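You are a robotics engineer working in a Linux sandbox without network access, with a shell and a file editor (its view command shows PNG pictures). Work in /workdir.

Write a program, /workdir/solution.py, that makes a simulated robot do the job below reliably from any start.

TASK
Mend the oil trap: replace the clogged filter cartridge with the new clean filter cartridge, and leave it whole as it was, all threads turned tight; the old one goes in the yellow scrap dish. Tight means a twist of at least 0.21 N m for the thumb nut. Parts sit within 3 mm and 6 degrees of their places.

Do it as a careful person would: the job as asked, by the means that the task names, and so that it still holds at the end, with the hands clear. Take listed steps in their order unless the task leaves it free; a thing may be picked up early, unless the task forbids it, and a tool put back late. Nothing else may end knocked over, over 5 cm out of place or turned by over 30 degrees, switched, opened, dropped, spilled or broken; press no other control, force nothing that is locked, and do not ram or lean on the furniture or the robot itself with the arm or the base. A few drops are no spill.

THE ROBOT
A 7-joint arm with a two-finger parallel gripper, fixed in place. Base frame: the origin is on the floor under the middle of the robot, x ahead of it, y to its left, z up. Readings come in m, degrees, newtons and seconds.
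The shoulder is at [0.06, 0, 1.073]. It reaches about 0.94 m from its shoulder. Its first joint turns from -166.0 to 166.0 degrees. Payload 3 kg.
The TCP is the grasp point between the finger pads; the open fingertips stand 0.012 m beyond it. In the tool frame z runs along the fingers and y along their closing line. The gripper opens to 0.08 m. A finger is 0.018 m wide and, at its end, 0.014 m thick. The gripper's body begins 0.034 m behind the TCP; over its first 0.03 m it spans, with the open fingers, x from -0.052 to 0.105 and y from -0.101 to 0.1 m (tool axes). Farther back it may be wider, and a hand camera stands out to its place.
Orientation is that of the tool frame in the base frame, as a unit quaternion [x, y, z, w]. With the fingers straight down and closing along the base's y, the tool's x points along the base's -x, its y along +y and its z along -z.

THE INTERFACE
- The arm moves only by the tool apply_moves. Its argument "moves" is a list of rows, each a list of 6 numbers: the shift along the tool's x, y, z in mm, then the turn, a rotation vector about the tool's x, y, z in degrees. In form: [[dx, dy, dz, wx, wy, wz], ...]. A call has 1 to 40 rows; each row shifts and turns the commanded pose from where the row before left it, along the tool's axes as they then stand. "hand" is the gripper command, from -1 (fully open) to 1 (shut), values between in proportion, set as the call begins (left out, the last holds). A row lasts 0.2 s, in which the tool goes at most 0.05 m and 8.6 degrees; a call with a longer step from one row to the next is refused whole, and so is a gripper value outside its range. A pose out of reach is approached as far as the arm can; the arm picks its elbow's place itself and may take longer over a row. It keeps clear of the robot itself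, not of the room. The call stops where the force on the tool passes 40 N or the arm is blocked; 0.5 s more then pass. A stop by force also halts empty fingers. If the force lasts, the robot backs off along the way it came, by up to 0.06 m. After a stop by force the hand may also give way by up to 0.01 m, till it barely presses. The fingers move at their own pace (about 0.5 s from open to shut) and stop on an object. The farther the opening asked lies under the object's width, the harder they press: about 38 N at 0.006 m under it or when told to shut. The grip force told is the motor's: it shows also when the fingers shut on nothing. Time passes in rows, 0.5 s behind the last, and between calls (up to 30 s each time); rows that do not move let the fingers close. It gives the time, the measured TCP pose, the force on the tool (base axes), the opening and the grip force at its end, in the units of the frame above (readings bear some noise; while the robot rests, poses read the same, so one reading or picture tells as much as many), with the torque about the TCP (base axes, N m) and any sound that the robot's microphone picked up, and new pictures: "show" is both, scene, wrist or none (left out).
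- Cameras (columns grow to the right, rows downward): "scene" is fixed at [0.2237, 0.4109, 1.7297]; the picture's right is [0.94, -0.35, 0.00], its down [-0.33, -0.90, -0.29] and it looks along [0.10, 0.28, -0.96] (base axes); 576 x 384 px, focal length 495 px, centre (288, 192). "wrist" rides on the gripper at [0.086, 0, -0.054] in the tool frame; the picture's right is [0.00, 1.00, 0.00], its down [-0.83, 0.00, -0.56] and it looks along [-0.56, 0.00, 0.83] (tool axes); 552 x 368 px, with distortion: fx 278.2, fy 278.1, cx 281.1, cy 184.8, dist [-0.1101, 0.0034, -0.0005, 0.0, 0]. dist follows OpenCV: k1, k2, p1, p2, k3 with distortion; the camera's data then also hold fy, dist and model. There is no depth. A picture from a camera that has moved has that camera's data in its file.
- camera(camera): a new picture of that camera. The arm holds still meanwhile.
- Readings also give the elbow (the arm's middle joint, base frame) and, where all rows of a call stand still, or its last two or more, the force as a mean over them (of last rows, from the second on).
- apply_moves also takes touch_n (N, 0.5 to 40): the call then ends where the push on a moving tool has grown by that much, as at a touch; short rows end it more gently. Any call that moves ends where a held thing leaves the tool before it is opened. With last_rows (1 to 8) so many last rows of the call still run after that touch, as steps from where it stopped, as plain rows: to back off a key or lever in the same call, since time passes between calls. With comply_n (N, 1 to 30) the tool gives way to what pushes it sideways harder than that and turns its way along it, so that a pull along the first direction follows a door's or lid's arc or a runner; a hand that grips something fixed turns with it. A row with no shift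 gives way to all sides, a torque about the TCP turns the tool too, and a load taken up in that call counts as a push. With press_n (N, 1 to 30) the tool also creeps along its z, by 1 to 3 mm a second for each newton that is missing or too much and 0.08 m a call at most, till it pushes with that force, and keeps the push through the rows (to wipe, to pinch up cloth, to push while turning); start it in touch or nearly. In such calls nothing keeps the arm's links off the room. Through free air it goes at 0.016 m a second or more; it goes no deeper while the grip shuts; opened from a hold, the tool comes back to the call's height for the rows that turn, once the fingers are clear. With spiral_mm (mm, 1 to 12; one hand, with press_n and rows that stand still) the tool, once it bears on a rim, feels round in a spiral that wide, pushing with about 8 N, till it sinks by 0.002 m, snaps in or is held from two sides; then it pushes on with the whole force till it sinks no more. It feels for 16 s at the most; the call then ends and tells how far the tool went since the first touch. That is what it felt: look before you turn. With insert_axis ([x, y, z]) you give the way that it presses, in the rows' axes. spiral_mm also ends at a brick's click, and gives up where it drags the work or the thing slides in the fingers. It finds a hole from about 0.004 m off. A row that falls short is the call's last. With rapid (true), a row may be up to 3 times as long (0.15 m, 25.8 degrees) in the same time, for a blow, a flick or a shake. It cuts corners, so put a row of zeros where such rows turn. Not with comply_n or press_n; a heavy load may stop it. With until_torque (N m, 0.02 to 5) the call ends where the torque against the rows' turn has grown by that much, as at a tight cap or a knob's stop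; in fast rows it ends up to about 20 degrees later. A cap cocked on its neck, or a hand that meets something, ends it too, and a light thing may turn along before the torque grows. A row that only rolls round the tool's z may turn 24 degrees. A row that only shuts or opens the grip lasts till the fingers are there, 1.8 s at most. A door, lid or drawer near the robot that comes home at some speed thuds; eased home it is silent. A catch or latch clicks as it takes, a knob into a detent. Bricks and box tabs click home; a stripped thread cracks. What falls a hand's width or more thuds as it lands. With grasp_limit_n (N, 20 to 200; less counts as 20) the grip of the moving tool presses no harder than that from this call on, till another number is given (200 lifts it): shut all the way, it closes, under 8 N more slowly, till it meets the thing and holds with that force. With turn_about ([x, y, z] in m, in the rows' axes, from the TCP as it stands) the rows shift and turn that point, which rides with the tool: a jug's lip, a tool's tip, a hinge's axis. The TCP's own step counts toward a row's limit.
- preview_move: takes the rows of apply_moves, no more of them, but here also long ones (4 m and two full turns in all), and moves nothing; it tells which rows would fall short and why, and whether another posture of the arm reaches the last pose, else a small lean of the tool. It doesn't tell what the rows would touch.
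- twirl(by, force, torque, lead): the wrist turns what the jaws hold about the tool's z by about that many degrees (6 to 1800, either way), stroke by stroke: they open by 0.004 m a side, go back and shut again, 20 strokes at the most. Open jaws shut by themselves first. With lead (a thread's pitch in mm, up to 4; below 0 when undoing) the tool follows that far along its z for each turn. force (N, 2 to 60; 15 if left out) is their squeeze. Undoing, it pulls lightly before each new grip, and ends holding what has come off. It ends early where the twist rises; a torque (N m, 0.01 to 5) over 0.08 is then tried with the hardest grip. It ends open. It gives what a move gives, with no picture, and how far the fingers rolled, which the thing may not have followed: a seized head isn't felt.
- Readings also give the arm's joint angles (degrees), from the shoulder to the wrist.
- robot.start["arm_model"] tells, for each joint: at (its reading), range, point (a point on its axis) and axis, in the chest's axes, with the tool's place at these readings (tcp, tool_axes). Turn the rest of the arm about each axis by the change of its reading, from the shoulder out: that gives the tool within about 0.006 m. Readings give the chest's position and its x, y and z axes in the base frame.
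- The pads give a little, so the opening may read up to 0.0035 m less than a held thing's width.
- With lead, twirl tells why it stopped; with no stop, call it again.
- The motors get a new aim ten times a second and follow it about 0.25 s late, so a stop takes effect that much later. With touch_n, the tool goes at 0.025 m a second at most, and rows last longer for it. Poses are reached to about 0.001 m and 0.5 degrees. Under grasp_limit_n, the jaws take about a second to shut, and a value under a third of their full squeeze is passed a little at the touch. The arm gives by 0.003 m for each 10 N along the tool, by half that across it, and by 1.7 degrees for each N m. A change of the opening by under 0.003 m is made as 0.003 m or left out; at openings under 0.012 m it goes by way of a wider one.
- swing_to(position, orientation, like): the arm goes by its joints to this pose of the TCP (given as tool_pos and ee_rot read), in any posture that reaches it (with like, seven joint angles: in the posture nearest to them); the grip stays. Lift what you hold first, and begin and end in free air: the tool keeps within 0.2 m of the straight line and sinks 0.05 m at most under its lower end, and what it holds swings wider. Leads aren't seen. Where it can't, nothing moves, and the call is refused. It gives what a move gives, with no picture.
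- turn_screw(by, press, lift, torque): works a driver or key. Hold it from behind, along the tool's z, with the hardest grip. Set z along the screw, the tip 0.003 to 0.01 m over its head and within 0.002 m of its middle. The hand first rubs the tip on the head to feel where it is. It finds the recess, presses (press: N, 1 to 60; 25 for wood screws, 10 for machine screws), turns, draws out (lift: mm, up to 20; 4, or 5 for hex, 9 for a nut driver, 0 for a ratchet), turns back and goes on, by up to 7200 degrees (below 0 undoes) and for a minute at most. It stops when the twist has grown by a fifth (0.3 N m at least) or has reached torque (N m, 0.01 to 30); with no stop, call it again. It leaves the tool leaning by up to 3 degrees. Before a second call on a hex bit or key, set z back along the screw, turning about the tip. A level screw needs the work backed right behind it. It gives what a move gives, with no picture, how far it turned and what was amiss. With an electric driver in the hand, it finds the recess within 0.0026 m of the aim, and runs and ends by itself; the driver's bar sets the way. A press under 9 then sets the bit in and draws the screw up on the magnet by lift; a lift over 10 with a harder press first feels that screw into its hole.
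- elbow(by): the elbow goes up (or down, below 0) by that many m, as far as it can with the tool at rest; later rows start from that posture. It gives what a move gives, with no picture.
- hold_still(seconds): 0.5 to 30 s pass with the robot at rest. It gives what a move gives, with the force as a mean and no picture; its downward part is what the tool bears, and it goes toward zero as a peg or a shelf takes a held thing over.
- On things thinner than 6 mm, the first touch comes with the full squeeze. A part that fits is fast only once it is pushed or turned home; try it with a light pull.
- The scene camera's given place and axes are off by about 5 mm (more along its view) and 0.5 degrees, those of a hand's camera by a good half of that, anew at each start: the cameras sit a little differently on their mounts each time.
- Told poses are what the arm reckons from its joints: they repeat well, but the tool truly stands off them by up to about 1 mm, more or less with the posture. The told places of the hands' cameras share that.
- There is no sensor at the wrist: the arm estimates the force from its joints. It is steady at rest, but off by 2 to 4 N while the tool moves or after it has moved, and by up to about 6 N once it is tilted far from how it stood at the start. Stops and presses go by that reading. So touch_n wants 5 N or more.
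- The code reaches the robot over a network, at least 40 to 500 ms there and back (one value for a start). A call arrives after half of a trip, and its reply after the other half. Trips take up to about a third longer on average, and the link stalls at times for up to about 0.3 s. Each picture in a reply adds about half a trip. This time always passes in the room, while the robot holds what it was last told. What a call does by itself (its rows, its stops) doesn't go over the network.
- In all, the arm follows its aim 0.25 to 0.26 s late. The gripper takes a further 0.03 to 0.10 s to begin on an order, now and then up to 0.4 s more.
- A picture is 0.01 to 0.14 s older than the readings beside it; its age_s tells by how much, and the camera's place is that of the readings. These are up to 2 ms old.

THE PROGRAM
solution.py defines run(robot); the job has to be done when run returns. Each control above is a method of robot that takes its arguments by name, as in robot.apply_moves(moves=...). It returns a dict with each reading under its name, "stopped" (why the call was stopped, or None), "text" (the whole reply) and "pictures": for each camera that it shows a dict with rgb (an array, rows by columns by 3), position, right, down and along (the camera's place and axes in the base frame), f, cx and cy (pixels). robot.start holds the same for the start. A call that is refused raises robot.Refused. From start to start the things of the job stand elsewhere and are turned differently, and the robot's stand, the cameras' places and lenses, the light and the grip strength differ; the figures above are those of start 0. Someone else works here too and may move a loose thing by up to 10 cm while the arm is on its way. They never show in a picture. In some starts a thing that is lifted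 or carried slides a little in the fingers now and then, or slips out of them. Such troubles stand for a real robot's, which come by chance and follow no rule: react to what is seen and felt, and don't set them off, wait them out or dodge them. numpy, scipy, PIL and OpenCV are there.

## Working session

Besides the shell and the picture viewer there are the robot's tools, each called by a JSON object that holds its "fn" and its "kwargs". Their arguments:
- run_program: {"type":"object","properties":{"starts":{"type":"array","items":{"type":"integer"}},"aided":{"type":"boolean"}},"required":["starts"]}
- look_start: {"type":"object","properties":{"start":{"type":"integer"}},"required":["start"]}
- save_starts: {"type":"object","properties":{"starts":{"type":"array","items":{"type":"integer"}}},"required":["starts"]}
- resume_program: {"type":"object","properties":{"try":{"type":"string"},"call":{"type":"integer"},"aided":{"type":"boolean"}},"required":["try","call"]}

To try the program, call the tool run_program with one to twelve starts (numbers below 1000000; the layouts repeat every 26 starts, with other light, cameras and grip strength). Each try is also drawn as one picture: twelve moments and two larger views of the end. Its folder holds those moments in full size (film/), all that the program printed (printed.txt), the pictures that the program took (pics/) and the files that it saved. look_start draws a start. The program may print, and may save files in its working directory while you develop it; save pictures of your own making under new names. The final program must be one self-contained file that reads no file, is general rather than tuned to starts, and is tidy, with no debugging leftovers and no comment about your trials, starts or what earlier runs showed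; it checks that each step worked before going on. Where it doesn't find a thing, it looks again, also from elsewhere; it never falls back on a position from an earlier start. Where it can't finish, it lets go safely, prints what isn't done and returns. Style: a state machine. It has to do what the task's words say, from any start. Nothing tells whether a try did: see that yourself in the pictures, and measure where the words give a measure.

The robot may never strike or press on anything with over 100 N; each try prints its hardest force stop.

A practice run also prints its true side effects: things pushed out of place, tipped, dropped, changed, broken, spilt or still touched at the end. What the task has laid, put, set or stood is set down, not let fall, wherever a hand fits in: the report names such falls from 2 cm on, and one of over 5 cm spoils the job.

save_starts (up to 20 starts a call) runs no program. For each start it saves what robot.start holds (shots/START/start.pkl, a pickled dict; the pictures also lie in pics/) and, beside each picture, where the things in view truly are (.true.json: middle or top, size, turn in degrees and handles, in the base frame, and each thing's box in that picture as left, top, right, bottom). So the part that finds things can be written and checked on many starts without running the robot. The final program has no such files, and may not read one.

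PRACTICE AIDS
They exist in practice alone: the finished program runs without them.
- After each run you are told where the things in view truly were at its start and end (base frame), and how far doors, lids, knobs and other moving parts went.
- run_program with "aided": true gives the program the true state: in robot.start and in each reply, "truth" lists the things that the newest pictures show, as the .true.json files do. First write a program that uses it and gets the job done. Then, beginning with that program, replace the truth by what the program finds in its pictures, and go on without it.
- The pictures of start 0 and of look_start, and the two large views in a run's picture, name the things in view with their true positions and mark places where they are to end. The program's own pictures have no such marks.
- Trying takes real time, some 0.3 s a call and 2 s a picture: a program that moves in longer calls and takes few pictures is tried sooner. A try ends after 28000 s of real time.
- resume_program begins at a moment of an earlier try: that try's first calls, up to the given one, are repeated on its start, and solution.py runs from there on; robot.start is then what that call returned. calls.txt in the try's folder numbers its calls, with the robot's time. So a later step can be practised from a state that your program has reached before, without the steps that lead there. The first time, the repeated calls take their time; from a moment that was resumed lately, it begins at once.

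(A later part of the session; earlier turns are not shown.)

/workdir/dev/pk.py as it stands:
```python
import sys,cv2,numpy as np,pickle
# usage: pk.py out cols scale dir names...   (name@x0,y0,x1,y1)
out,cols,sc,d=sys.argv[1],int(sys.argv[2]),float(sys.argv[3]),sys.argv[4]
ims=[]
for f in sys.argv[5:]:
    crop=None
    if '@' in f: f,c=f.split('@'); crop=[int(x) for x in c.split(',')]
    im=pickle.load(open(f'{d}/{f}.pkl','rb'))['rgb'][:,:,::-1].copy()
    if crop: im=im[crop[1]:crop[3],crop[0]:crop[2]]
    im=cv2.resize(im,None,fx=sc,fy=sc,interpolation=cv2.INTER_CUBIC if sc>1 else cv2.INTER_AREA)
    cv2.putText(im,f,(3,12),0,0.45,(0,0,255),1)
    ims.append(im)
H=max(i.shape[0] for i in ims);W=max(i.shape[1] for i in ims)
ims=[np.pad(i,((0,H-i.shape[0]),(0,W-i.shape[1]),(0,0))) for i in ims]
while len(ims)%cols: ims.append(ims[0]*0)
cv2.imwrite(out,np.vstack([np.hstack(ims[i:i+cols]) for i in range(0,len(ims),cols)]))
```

```bash
cd /workdir && python - <<'E'
import json,glob,pickle,numpy as np,cv2
S=sorted(int(d.split('/')[1]) for d in glob.glob('shots/*'))
sz={}
for s in S:
    T=json.load(open(glob.glob(f'shots/{s}/pics/*scene.true.json')[0]))['things']
    for t in T:
        if 'size' not in t: print(s,t); continue
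        sz.setdefault(t['name'],set()).add((tuple(t['size']),tuple(t.get('foot_top_z',t.get('top',[0,0,0])[2:]))))
for k,v in sz.items(): print(k,v)
for part,ss in enumerate([S[:12],S[12:24],S[24:36]]):
    ims=[]
    for s in ss:
        im=pickle.load(open(f'shots/{s}/start.pkl','rb'))['pictures']['scene']['rgb'][:,:,::-1].copy()
        cv2.putText(im,str(s),(3,20),0,0.7,(0,0,255),2); ims.append(im)
    cv2.imwrite(f'/tmp/s{part}.png',np.vstack([np.hstack(ims[i:i+3]) for i in range(0,12,3)]))
E
```

```text
10 {'name': 'purple face towel', 'centre': [-0.276, 0.8, 0.743], 'corners': [[-0.344, 0.872, 0.736], [-0.354, 0.728, 0.728], [-0.197, 0.722, 0.739], [-0.199, 0.868, 0.741]], 'top_z': 0.779, 'own_corners': [[-0.354, 0.728, 0.728], [-0.197, 0.722, 0.739], [-0.205, 0.864, 0.753], [-0.332, 0.816, 0.763]], 'lies_open': 0.29, 'box': [200, 91, 278, 142]}
13 {'name': 'purple face towel', 'centre': [-0.026, 0.7, 0.743], 'corners': [[-0.093, 0.772, 0.736], [-0.104, 0.628, 0.728], [0.053, 0.622, 0.739], [0.052, 0.768, 0.741]], 'top_z': 0.779, 'own_corners': [[-0.104, 0.628, 0.728], [0.053, 0.622, 0.739], [0.045, 0.764, 0.753], [-0.082, 0.716, 0.763]], 'lies_open': 0.29, 'box': [21, 290, 123, 384]}
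16 {'name': 'purple face towel', 'centre': [-0.126, 0.75, 0.743], 'corners': [[-0.194, 0.822, 0.736], [-0.204, 0.678, 0.728], [-0.047, 0.672, 0.739], [-0.049, 0.818, 0.741]], 'top_z': 0.779, 'own_corners': [[-0.204, 0.678, 0.728], [-0.047, 0.672, 0.739], [-0.055, 0.814, 0.753], [-0.182, 0.766, 0.763]], 'lies_open': 0.29, 'box': [112, 198, 190, 274]}
17 {'name': 'purple face towel', 'centre': [-0.076, 0.75, 0.743], 'corners': [[-0.143, 0.822, 0.736], [-0.154, 0.678, 0.728], [0.003, 0.672, 0.739], [0.002, 0.818, 0.741]], 'top_z': 0.779, 'own_corners': [[-0.154, 0.678, 0.728], [0.003, 0.672, 0.739], [-0.005, 0.814, 0.753], [-0.132, 0.766, 0.763]], 'lies_open': 0.29, 'box': [34, 269, 146, 384]}
37 {'name': 'purple face towel', 'centre': [0.024, 0.7, 0.743], 'corners': [[-0.044, 0.772, 0.736], [-0.054, 0.628, 0.728], [0.103, 0.622, 0.739], [0.101, 0.768, 0.741]], 'top_z': 0.779, 'own_corners': [[-0.054, 0.628, 0.728], [0.103, 0.622, 0.739], [0.095, 0.764, 0.753], [-0.032, 0.716, 0.763]], 'lies_open': 0.29, 'box': [57, 88, 137, 160]}
oil trap base {((0.202, 0.092, 0.117), (0.728, 0.845))}
clean filter cartridge {((0.038, 0.038, 0.05), (0.712, 0.766)), ((0.038, 0.038, 0.05), (0.728, 0.778))}
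trap bowl {((0.058, 0.058, 0.066), (0.755, 0.821))}
clamp bar {((0.142, 0.026, 0.012), (0.821, 0.833))}
thumb nut {((0.029, 0.029, 0.015), (0.833, 0.848))}
clogged filter cartridge {((0.038, 0.038, 0.05), (0.755, 0.805))}
yellow scrap dish {((0.09, 0.12), (0.732,))}
parts board {((0.5, 0.31, 0.014), (0.72, 0.734))}
scrap dish {((0.1, 0.13, 0.024), (0.728, 0.752))}
red toner plug {((0.012, 0.012, 0.052), (0.72, 0.733))}
purple toner plug {((0.012, 0.012, 0.052), (0.72, 0.732))}
orange toner plug {((0.012, 0.012, 0.052), (0.72, 0.732))}
yellow toner plug {((0.012, 0.012, 0.052), (0.72, 0.732))}
blue toner plug {((0.012, 0.012, 0.052), (0.72, 0.733))}
green toner plug {((0.012, 0.012, 0.052), (0.72, 0.733))}
white towel dish {((0.17, 0.17, 0.04), (0.72, 0.76))}
```

View /tmp/s0.png

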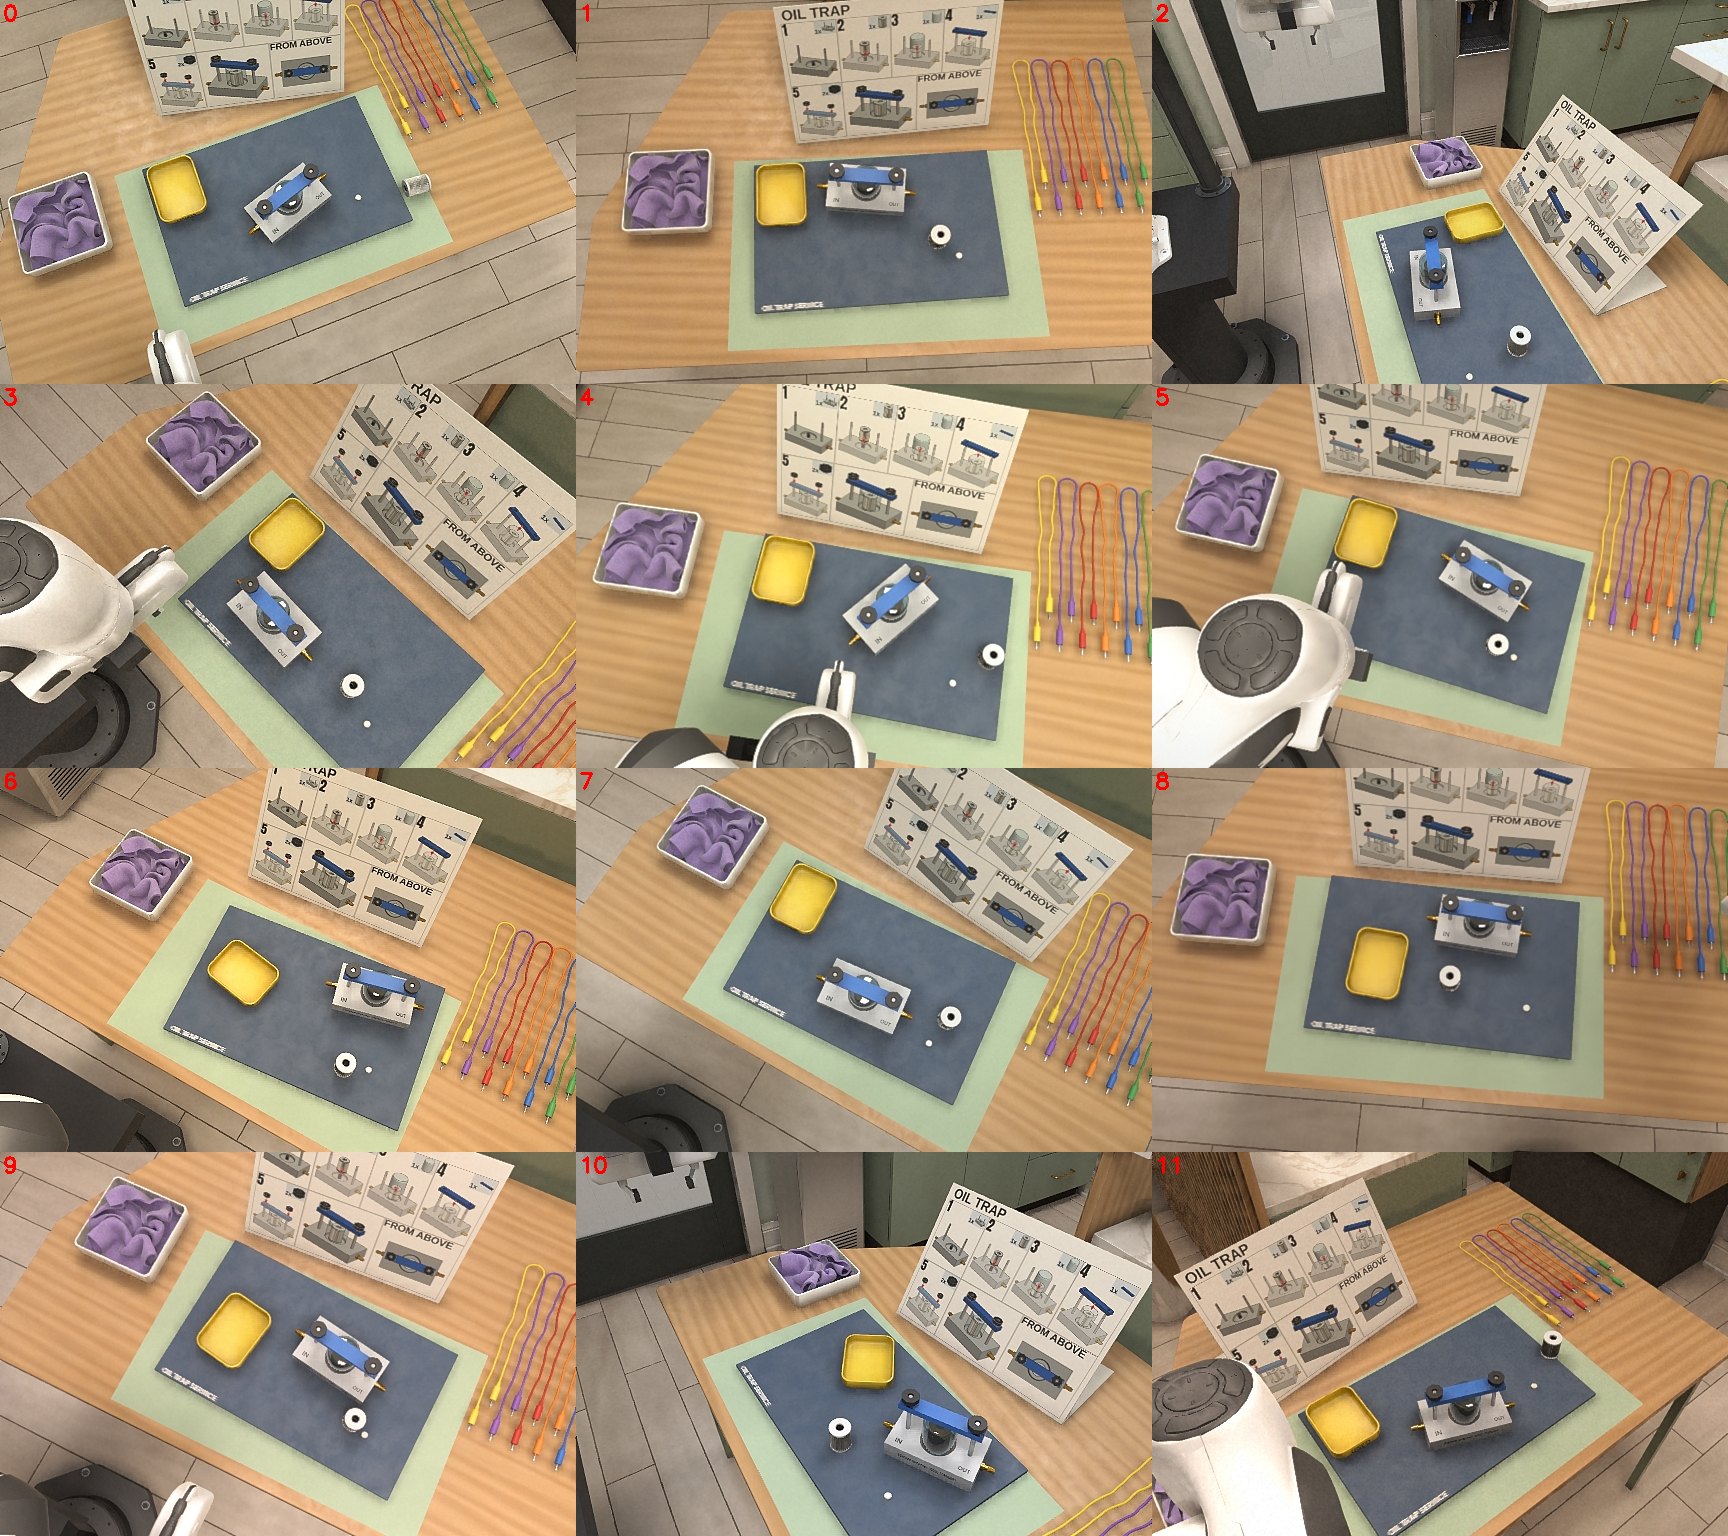

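View /tmp/s1.png

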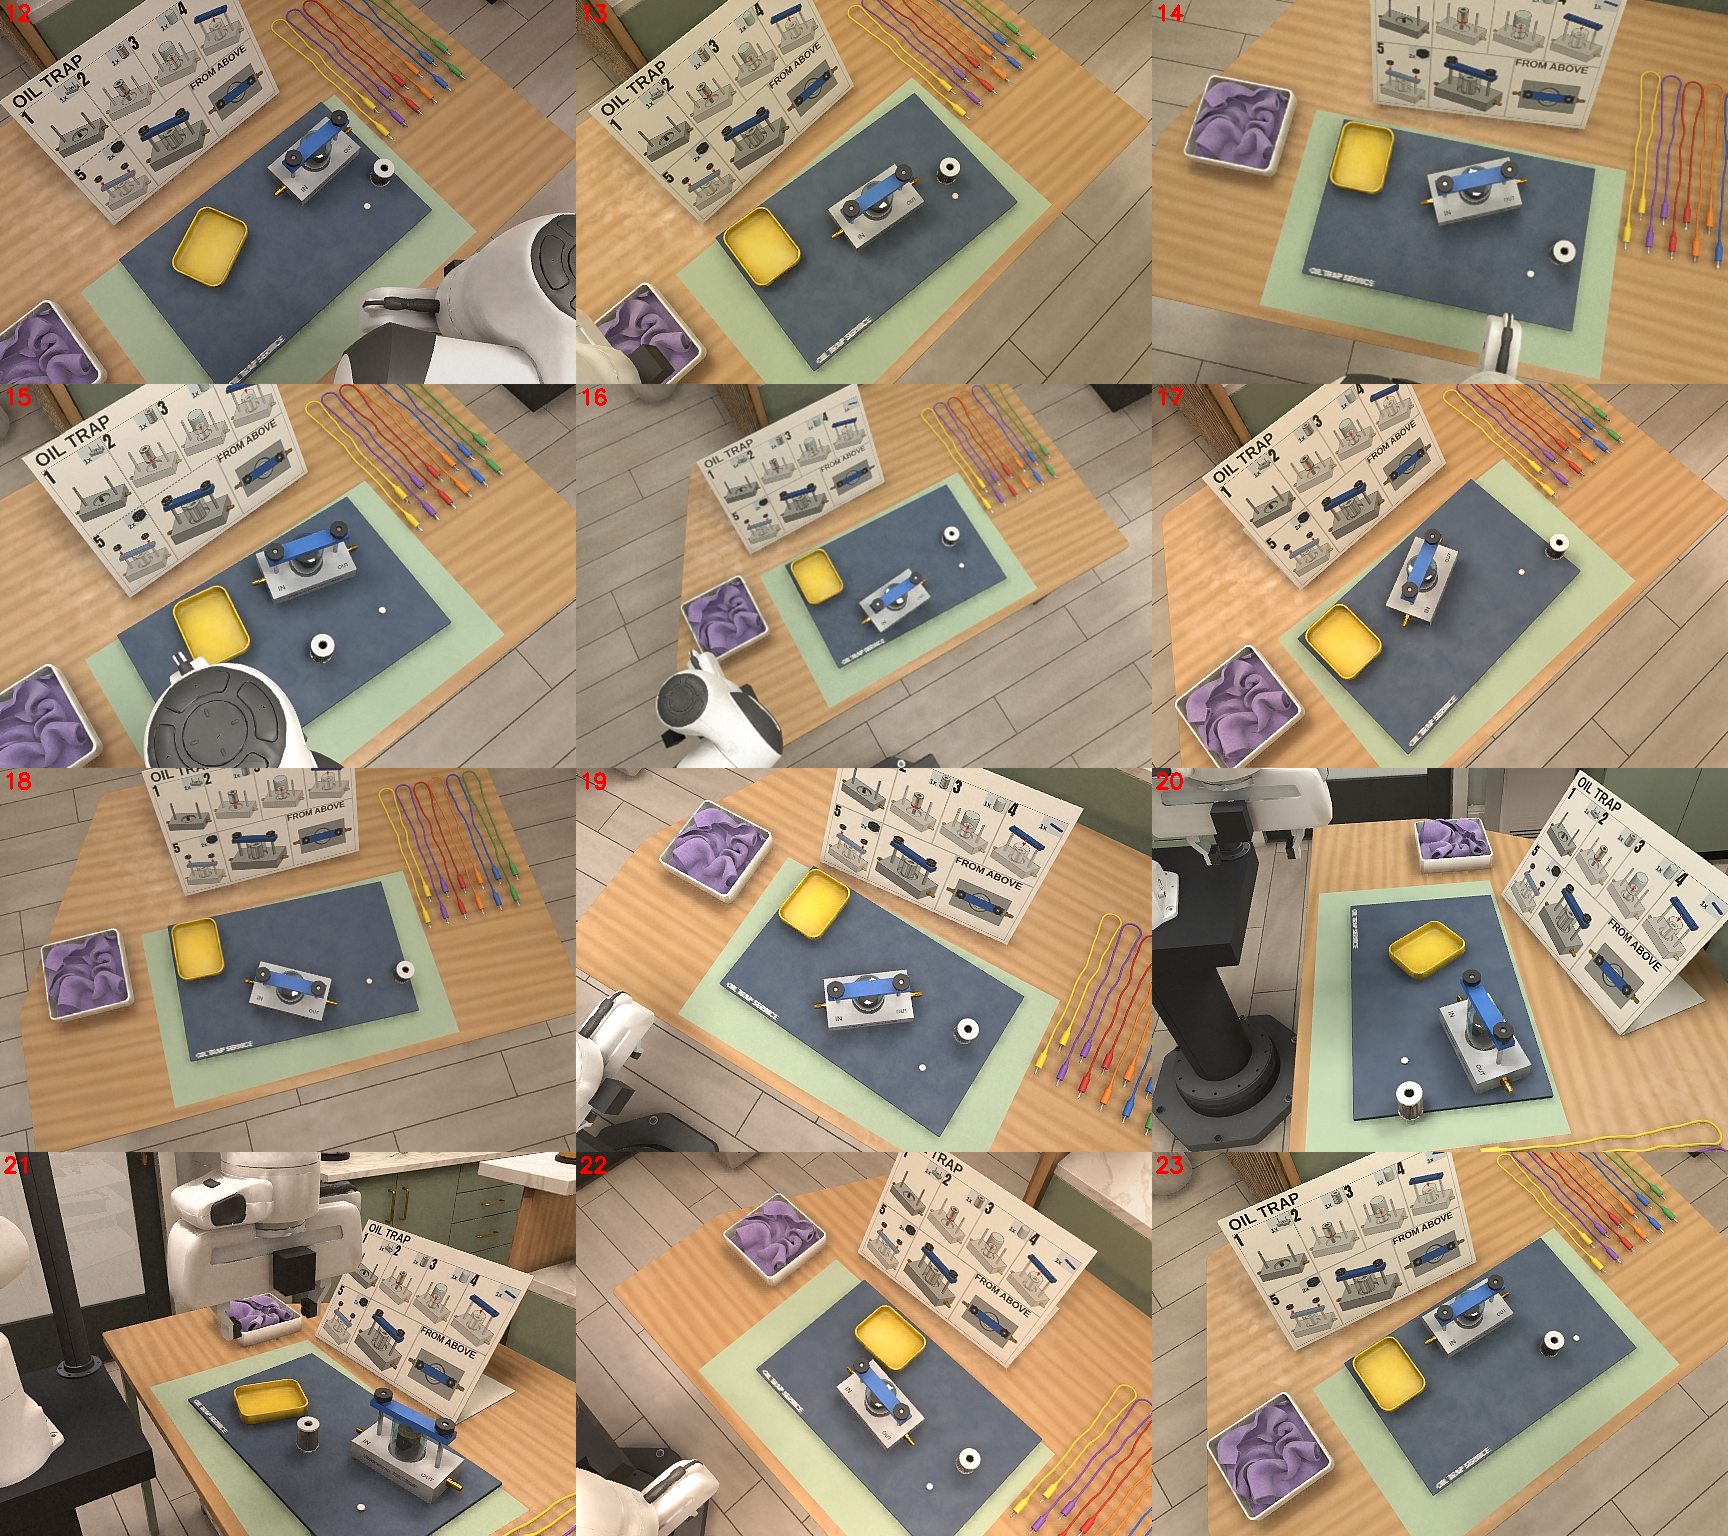

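```bash
cd /workdir && ls runs/017_start3 runs/016_start3; cat solution.py; cat runs/017_start3/printed.txt | cut -c1-260 | head -120
```

```text
runs/016_start3:
calls.txt
film
film.png
log.txt
pics
printed.txt
solution.py

runs/017_start3:
calls.txt
film
film.png
log.txt
pics
printed.txt
solution.py
import sys,time; sys.path.insert(0,'/workdir/dev')
from lib import *
def run(robot):
    a=Arm(robot); t0=time.time()
    def nut():
        t=things(a,'thumb nut'); b=things(a,'oil trap base')[0]; bar=things(a,'clamp bar')[0]
        return f"nuts {[x['yaw'] for x in t]} {[x['foot_top_z'][0] for x in t]} bar {bar['tilt']} base {b['yaw']}"
    N=[np.array(t['centre']) for t in things(a,'thumb nut')]
    def at(k,h):
        a.hand(0.04); a.sync(); a.to_z(0.89); a.go([N[k][0],N[k][1],0.89],h); a.pic(); a.to_z(0.8455,step=0.01)
    def steps(d,n,tag):
        a.hand(0.0,n=2,grasp_limit_n=200); print(tag,a.last['width'],a.last['grip_force'],a.last['moment'][2],nut())
        for i in range(n):
            o=a.go(a.c[0],a.c[1]+d,still=1,grasp_limit_n=200); print('  ',o['moment'][2],'h %.1f'%a.h,nut())
    at(0,89); steps(-1,4,'A tighter'); a.hand(0.04); a.go(a.c[0],89); steps(1.5,12,'A looser')
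    a.go(a.c[0],a.c[1]+72,grasp_limit_n=200); print(nut())
    a.hand(0.04)
    o=a.note(robot.twirl(by=360,lead=1.25,torque=0.3,force=15)); print(extra(o),nut(),o['time_s'])
    at(1,89); o=a.note(robot.twirl(by=90,lead=1.25,torque=0.3,force=15)); print(extra(o),nut(),o['time_s'])
    at(0,89+things(a,'thumb nut')[0]['yaw']+1); steps(1.5,10,'A looser')
    a.go(a.c[0],a.c[1]+30,grasp_limit_n=200); steps(-3,22,'A tighter'); steps(1.5,10,'A looser')
A tighter 0.0281 35.2 0.28 nuts [-1.0, -1.0] [0.833, 0.833] bar 0 base -1.0
   0.38 h 88.2 nuts [-2.0, -1.0] [0.833, 0.833] bar 0 base -1.0
   0.4 h 87.3 nuts [-2.0, -1.0] [0.833, 0.833] bar 0 base -1.0
   0.33 h 86.4 nuts [-3.0, -1.0] [0.833, 0.833] bar 0 base -1.0
   0.44 h 85.5 nuts [-4.0, -1.0] [0.833, 0.833] bar 0 base -1.0
A looser 0.0281 35.1 0.28 nuts [-4.0, -1.0] [0.833, 0.833] bar 0 base -1.0
   0.25 h 90.6 nuts [-3.0, -1.0] [0.833, 0.833] bar 0 base -1.0
   0.35 h 92.1 nuts [-1.0, -1.0] [0.833, 0.833] bar 0 base -1.0
   0.28 h 93.6 nuts [0.0, -1.0] [0.833, 0.833] bar 0 base -1.0
   0.29 h 94.8 nuts [1.0, -1.0] [0.833, 0.833] bar 0 base -1.0
   0.28 h 96.5 nuts [2.0, -1.0] [0.833, 0.833] bar 0 base -1.0
   0.11 h 98.0 nuts [4.0, -1.0] [0.833, 0.833] bar 0 base -1.0
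   0.24 h 99.7 nuts [5.0, -1.0] [0.833, 0.833] bar 0 base -1.0
   0.12 h 100.9 nuts [7.0, -1.0] [0.833, 0.833] bar 0 base -1.0
   0.26 h 102.5 nuts [8.0, -1.0] [0.833, 0.833] bar 0 base -1.0
   0.04 h 104.0 nuts [9.0, -1.0] [0.833, 0.833] bar 0 base -1.0
   0.07 h 105.7 nuts [11.0, -1.0] [0.833, 0.833] bar 0 base -1.0
   0.05 h 107.1 nuts [12.0, -1.0] [0.833, 0.833] bar 0 base -1.0
nuts [84.0, -1.0] [0.833, 0.833] bar 0 base -1.0
['mean force: [0.41, -0.48, 0.33]', 'fingers rolled: 130.0', 'strokes: 3', 'stopped: the twist at the wrist rose to the torque asked for'] nuts [-17.0, -1.0] [0.833, 0.833] bar 0 base -1.0 47.2
['mean force: [0.67, -0.74, -0.5]', 'fingers rolled: 16.0', 'strokes: 2', 'stopped: the twist at the wrist rose to the torque asked for'] nuts [-17.0, 1.0] [0.833, 0.833] bar 0 base -1.0 64.9
A looser 0.0281 34.9 0.32 nuts [-17.0, 1.0] [0.833, 0.833] bar 0 base -1.0
   -0.14 h 73.6 nuts [-17.0, 1.0] [0.833, 0.833] bar 0 base -1.0
   -0.14 h 75.2 nuts [-17.0, 1.0] [0.833, 0.833] bar 0 base -1.0
   0.16 h 76.9 nuts [-17.0, 1.0] [0.833, 0.833] bar 0 base -1.0
   0.03 h 78.4 nuts [-16.0, 1.0] [0.833, 0.833] bar 0 base -1.0
   -0.04 h 80.0 nuts [-16.0, 1.0] [0.833, 0.833] bar 0 base -1.0
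   0.06 h 81.4 nuts [-16.0, 1.0] [0.833, 0.833] bar 0 base -1.0
   0.2 h 82.9 nuts [-16.0, 1.0] [0.833, 0.833] bar 0 base -1.0
   0.07 h 84.4 nuts [-16.0, 1.0] [0.833, 0.833] bar 0 base -1.0
   0.19 h 86.1 nuts [-16.0, 1.0] [0.833, 0.833] bar 0 base -1.0
   0.42 h 87.7 nuts [-16.0, 1.0] [0.833, 0.833] bar 0 base -1.0
A tighter 0.027 35.5 0.16 nuts [0.0, 2.0] [0.833, 0.833] bar 0 base -1.0
   -0.01 h 114.8 nuts [0.0, 2.0] [0.833, 0.833] bar 0 base -1.0
   0.21 h 112.3 nuts [-1.0, 2.0] [0.833, 0.833] bar 0 base -1.0
   0.23 h 109.4 nuts [-4.0, 2.0] [0.833, 0.833] bar 0 base -1.0
   0.2 h 106.1 nuts [-7.0, 2.0] [0.833, 0.833] bar 0 base -1.0
   0.41 h 103.5 nuts [-9.0, 2.0] [0.833, 0.833] bar 0 base -1.0
   0.39 h 100.6 nuts [-12.0, 2.0] [0.833, 0.833] bar 0 base -1.0
   0.33 h 97.7 nuts [-15.0, 2.0] [0.833, 0.833] bar 0 base -1.0
   0.45 h 94.1 nuts [-18.0, 2.0] [0.833, 0.833] bar 0 base -1.0
   0.25 h 91.6 nuts [-20.0, 2.0] [0.833, 0.833] bar 0 base -1.0
   0.74 h 88.7 nuts [-23.0, 2.0] [0.833, 0.833] bar 0 base -1.0
   0.67 h 86.0 nuts [-25.0, 2.0] [0.833, 0.833] bar 0 base -1.0
   0.35 h 82.7 nuts [-28.0, 1.0] [0.833, 0.833] bar 0 base -1.0
   0.42 h 79.4 nuts [-31.0, 1.0] [0.833, 0.833] bar 0 base -2.0
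   0.42 h 76.6 nuts [-34.0, -1.0] [0.833, 0.833] bar 0 base -3.0
   0.56 h 73.9 nuts [-34.0, -1.0] [0.833, 0.833] bar 0 base -4.0
   0.74 h 70.6 nuts [-35.0, -1.0] [0.833, 0.833] bar 0 base -4.0
   0.65 h 67.7 nuts [-35.0, -1.0] [0.833, 0.833] bar 0 base -4.0
   0.34 h 64.3 nuts [-36.0, -2.0] [0.833, 0.833] bar 0 base -4.0
   0.49 h 61.8 nuts [-36.0, -2.0] [0.833, 0.833] bar 0 base -4.0
   0.56 h 58.6 nuts [-36.0, -2.0] [0.833, 0.833] bar 0 base -4.0
   0.4 h 55.5 nuts [-36.0, -2.0] [0.833, 0.833] bar 0 base -4.0
   0.39 h 52.4 nuts [-36.0, -2.0] [0.833, 0.833] bar 0 base -4.0
A looser 0.0281 35.6 0.02 nuts [-36.0, -2.0] [0.833, 0.833] bar 0 base -4.0
   -0.3 h 52.7 nuts [-36.0, -2.0] [0.833, 0.833] bar 0 base -4.0
   -0.28 h 54.4 nuts [-36.0, -2.0] [0.833, 0.833] bar 0 base -4.0
   -0.31 h 55.8 nuts [-36.0, -1.0] [0.833, 0.833] bar 0 base -4.0
   -0.2 h 57.2 nuts [-36.0, -1.0] [0.833, 0.833] bar 0 base -4.0
   -0.26 h 59.2 nuts [-35.0, -1.0] [0.833, 0.833] bar 0 base -4.0
   -0.17 h 60.3 nuts [-35.0, -1.0] [0.833, 0.833] bar 0 base -4.0
   -0.3 h 61.8 nuts [-35.0, -1.0] [0.833, 0.833] bar 0 base -4.0
   -0.17 h 63.3 nuts [-35.0, -1.0] [0.833, 0.833] bar 0 base -4.0
   -0.16 h 64.9 nuts [-35.0, -1.0] [0.833, 0.833] bar 0 base -4.0
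   -0.07 h 66.3 nuts [-35.0, -1.0] [0.833, 0.833] bar 0 base -4.0
```

```bash
cd /workdir && python dev/pk.py /tmp/a.png 2 4.5 runs/010_start3 whole_70@20,230,220,368 whole_70@350,230,550,368 nutheld0@180,230,380,368 whole_70@130,20,330,158 whole_0@100,130,300,268 nonuts_0@100,130,300,268
```

```text
(no output)
```

View /tmp/a.png

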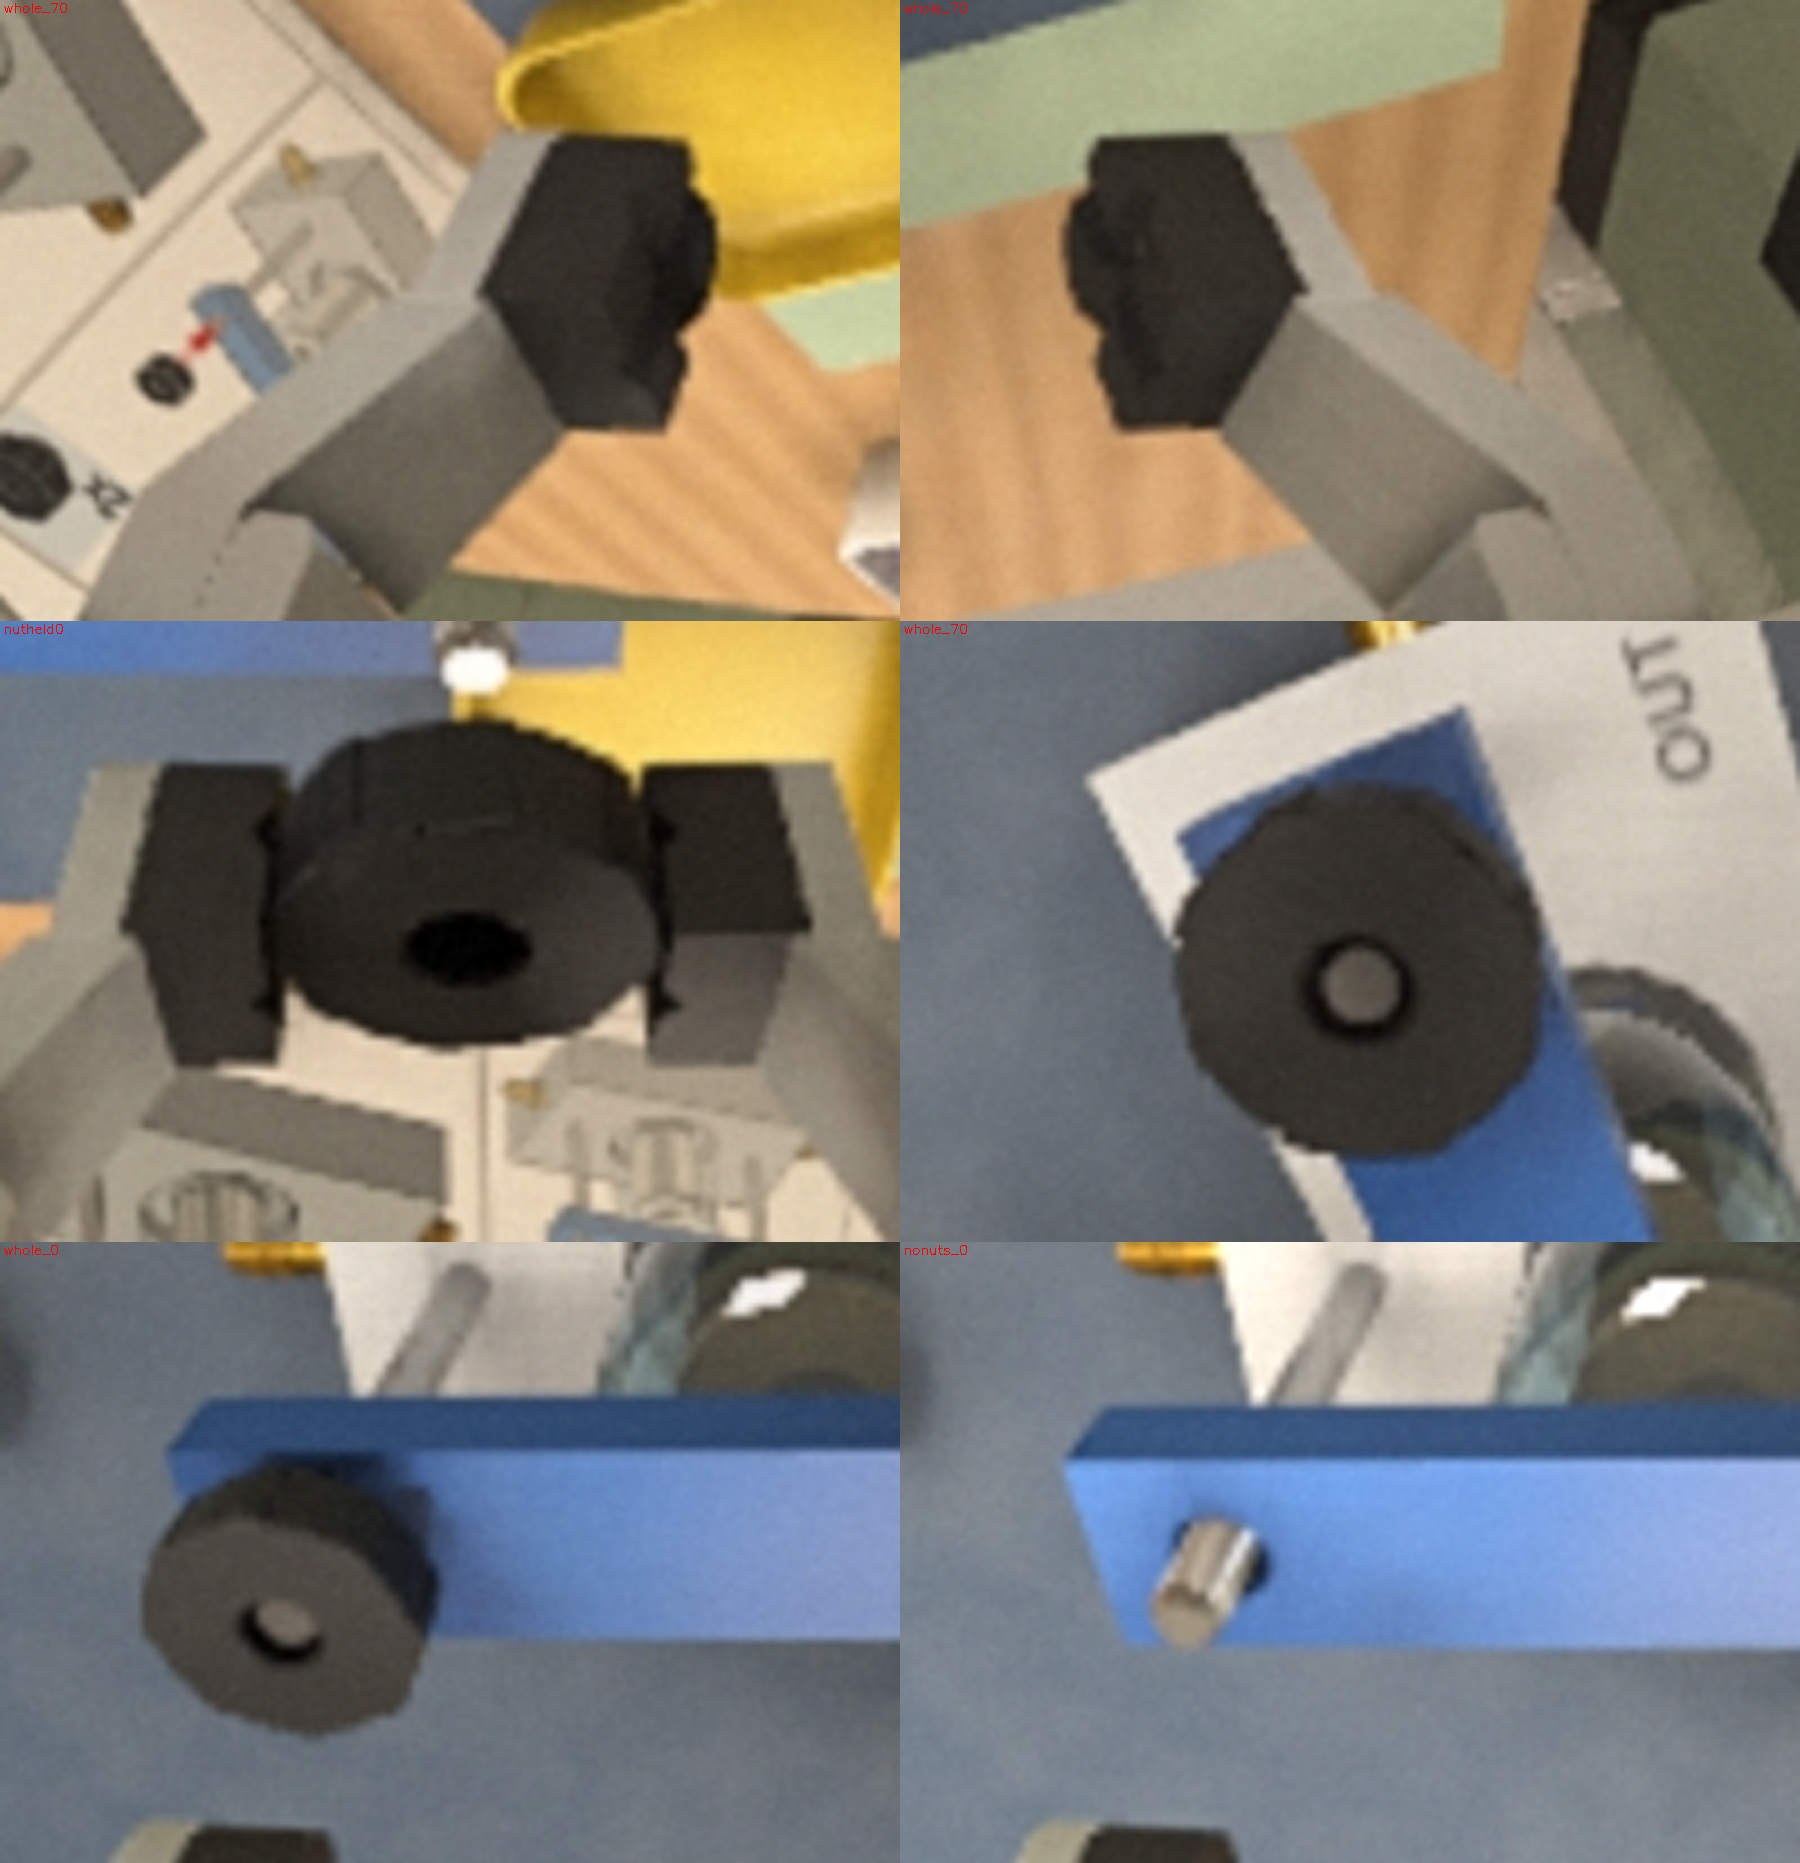

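```bash
cd /workdir && python - <<'E'
import json,glob,pickle,numpy as np,cv2
from scipy.spatial.transform import Rotation as Rot
np.set_printoptions(precision=5,suppress=True,linewidth=170)
for s in [0,1,2,3,4,5,12,52,777777]:
    o=pickle.load(open(f'shots/{s}/start.pkl','rb')); P=o['pictures']['wrist']
    R=Rot.from_quat(o['ee_rot']).as_matrix(); C=np.column_stack([P['right'],P['down'],P['along']])
    print(s,R.T@(np.array(P['position'])-o['tool_pos']),(R.T@C)[:,2],(R.T@C)[:,0],P['f'],P['fy'],P['cx'],P['cy'],P['dist'], o['tool_pos'],o['joint angles'])
print({k:v for k,v in P.items() if k!='rgb'}); print(o.keys()); print({k:v for k,v in o['pictures']['scene'].items() if k!='rgb'})
for f in ['whole_0','whole_70','bowlpark_0','oldheld','nutheld0']:
    P=pickle.load(open(f'runs/010_start3/{f}.pkl','rb')); R=P['R']; C=np.column_stack([P['right'],P['down'],P['along']])
    print(f,R.T@(np.array(P['position'])-P['tool_pos']),(R.T@C)[:,2],(R.T@C)[:,0],P['tool_pos'],P['width'],P.get('age_s'))
print(o['arm_model'])
E
```

```text
0 [ 0.0857  -0.00044 -0.0538 ] [-0.5629  -0.00137  0.8266 ] [-0.0019  1.      0.0005] 278.2 278.1 281.1 184.8 [-0.1101  0.0034 -0.0005  0.      0.    ] [0.0958, 0.3737, 1.0607] [75.6, -30.3, 8.4, 149.9, 4.8, 60.3, 80.4]
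1 [ 0.0857  -0.00031 -0.0538 ] [-0.5628  -0.00125  0.8266 ] [-0.0008  1.      0.001 ] 278.2 278.1 281.1 184.8 [-0.1101  0.0034 -0.0005  0.      0.    ] [0.1867, 0.4332, 1.0971] [72.8, -17.7, 0.8, 133.8, 0.2, 64.0, 73.5]
2 [ 0.0856 -0.0005 -0.0538] [-0.5596 -0.0005  0.8288] [0.0003 1.     0.0008] 278.2 278.1 281.1 184.8 [-0.1101  0.0034 -0.0005  0.      0.    ] [-0.1596, 0.4584, 1.1076] [95.9, -8.7, 18.7, 122.6, 3.1, 65.7, 113.2]
3 [ 0.0859 -0.0006 -0.0539] [-0.5641  0.0008  0.8257] [ 0.0008  1.     -0.0004] 278.2 278.1 281.1 184.8 [-0.1101  0.0034 -0.0005  0.      0.    ] [0.2279, 0.3758, 1.0828] [65.0, -24.3, 0.8, 142.0, 0.4, 62.3, 65.6]
4 [ 0.0857  -0.00043 -0.0538 ] [-0.5631  -0.00063  0.8264 ] [0.0014 1.     0.0016] 278.2 278.1 281.1 184.8 [-0.1101  0.0034 -0.0005  0.      0.    ] [0.3015, 0.4708, 1.0303] [61.6, -0.6, 1.2, 125.6, 0.0, 55.0, 62.7]
5 [ 0.0857 -0.0003 -0.054 ] [-0.5626  0.0009  0.8267] [ 0.0012  1.     -0.0003] 278.2 278.1 281.1 184.8 [-0.1101  0.0034 -0.0005  0.      0.    ] [0.3339, 0.4487, 1.0698] [58.4, -3.6, 0.2, 123.0, 0.0, 60.6, 58.6]
12 [ 0.0821  -0.00046 -0.0489 ] [-0.5641   0.00143  0.8257 ] [ 0.0001  1.     -0.0016] 278.2 278.1 281.1 184.8 [-0.1101  0.0034 -0.0005  0.      0.    ] [0.4441, -0.0362, 1.0973] [-4.1, -29.9, -1.1, 144.3, -0.6, 65.5, -4.8]
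52 [ 0.0856  -0.00043 -0.0538 ] [-0.5624  -0.00022  0.8269 ] [-0.0006  1.     -0.0001] 278.2 278.1 281.1 184.8 [-0.1101  0.0034 -0.0005  0.      0.    ] [0.4036, 0.2271, 1.0739] [33.1, -23.8, 0.3, 142.9, 0.1, 60.9, 33.3]
777777 [ 0.08591 -0.0006  -0.05393] [-0.56355 -0.0007   0.82607] [-0.0011  1.      0.0001] 278.2 278.1 281.1 184.8 [-0.1101  0.0034 -0.0005  0.      0.    ] [0.4327, 0.2192, 1.0739] [28.3, -20.0, 2.0, 139.5, 0.8, 60.6, 29.7]
{'position': array([0.3469, 0.2186, 1.128 ]), 'right': array([ 0.0011,  1.    , -0.0001]), 'down': array([ 0.8272, -0.0009,  0.5619]), 'along': array([ 0.5619, -0.0007, -0.8272]), 'f': 278.2, 'cx': 281.1, 'cy': 184.8, 'fy': 278.1, 'dist': array([-0.1101,  0.0034, -0.0005,  0.    ,  0.    ]), 'model': 'radial', 'age_s': 0.113}
dict_keys(['stopped', 'text', 'time_s', 'tool_pos', 'ee_rot', 'wrist_force', 'moment', 'width', 'grip_force', 'joint angles', 'elbow', 'chest position', 'chest axes', 'pictures', 'arm_model'])
{'position': array([0.5052, 0.4271, 1.7376]), 'right': array([0.8862, 0.4634, 0.    ]), 'down': array([ 0.4512, -0.8629, -0.2278]), 'along': array([-0.1056,  0.2019, -0.9737]), 'f': 502.4, 'cx': 288.0, 'cy': 192.0, 'age_s': 0.101}
whole_0 [ 0.08578 -0.00028 -0.05368] [-0.56175 -0.00065  0.8273 ] [-0.00033  0.99995  0.0005 ] [0.2855 0.5568 0.8903] 0.0799 0.103
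whole_70 [ 0.08592 -0.00013 -0.05373] [-0.56159 -0.00067  0.82741] [-0.00071  1.00001  0.00035] [0.2851 0.5573 0.8906] 0.0799 0.087
bowlpark_0 [ 0.08566 -0.00017 -0.05394] [-0.56289 -0.00098  0.82648] [0.0023  0.99997 0.00265] [0.1599 0.495  0.8702] 0.0799 0.083
oldheld [ 0.08592 -0.0002  -0.0538 ] [-0.56253 -0.00204  0.8267 ] [-0.00145  1.00004  0.0014 ] [0.284  0.5563 0.9101] 0.0373 0.101
nutheld0 [ 0.08581 -0.00001 -0.0539 ] [-0.56178 -0.00175  0.8272 ] [0.00044 0.99999 0.0024 ] [0.229  0.5582 0.8734] 0.0281 0.081
{'at': [28.28, -20.0, 2.03, 139.46, 0.83, 60.58, 29.75], 'range': [[-164.0, 164.0], [-99.0, 99.0], [-164.0, 164.0], [6.0, 174.0], [-164.0, 164.0], [-33.0, 179.0], [-209.0, 119.0]], 'point': [[0.06, 0.0, 0.0], [0.06, 0.0, 0.0], [-0.0352, -0.0512, 0.2969], [0.0317, -0.0119, 0.3251], [0.3565, 0.1754, 0.2081], [0.3565, 0.1754, 0.2081], [0.4327, 0.2191, 0.101]], 'axis': [[0.0, 0.0, 1.0], [-0.4737, 0.8807, 0.0], [-0.3012, -0.162, 0.9397], [-0.5028, 0.8643, -0.0121], [0.7556, 0.4326, -0.4919], [-0.4967, 0.868, 0.0004], [-0.0009, 0.0, -1.0]], 'slides': [False, False, False, False, False, False, False], 'tcp': [0.4326, 0.2191, 0.001], 'tool_axes': [[-1.0, -0.0006, 0.0009], [-0.0006, 1.0, 0.0], [-0.0009, 0.0, -1.0]]}
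```

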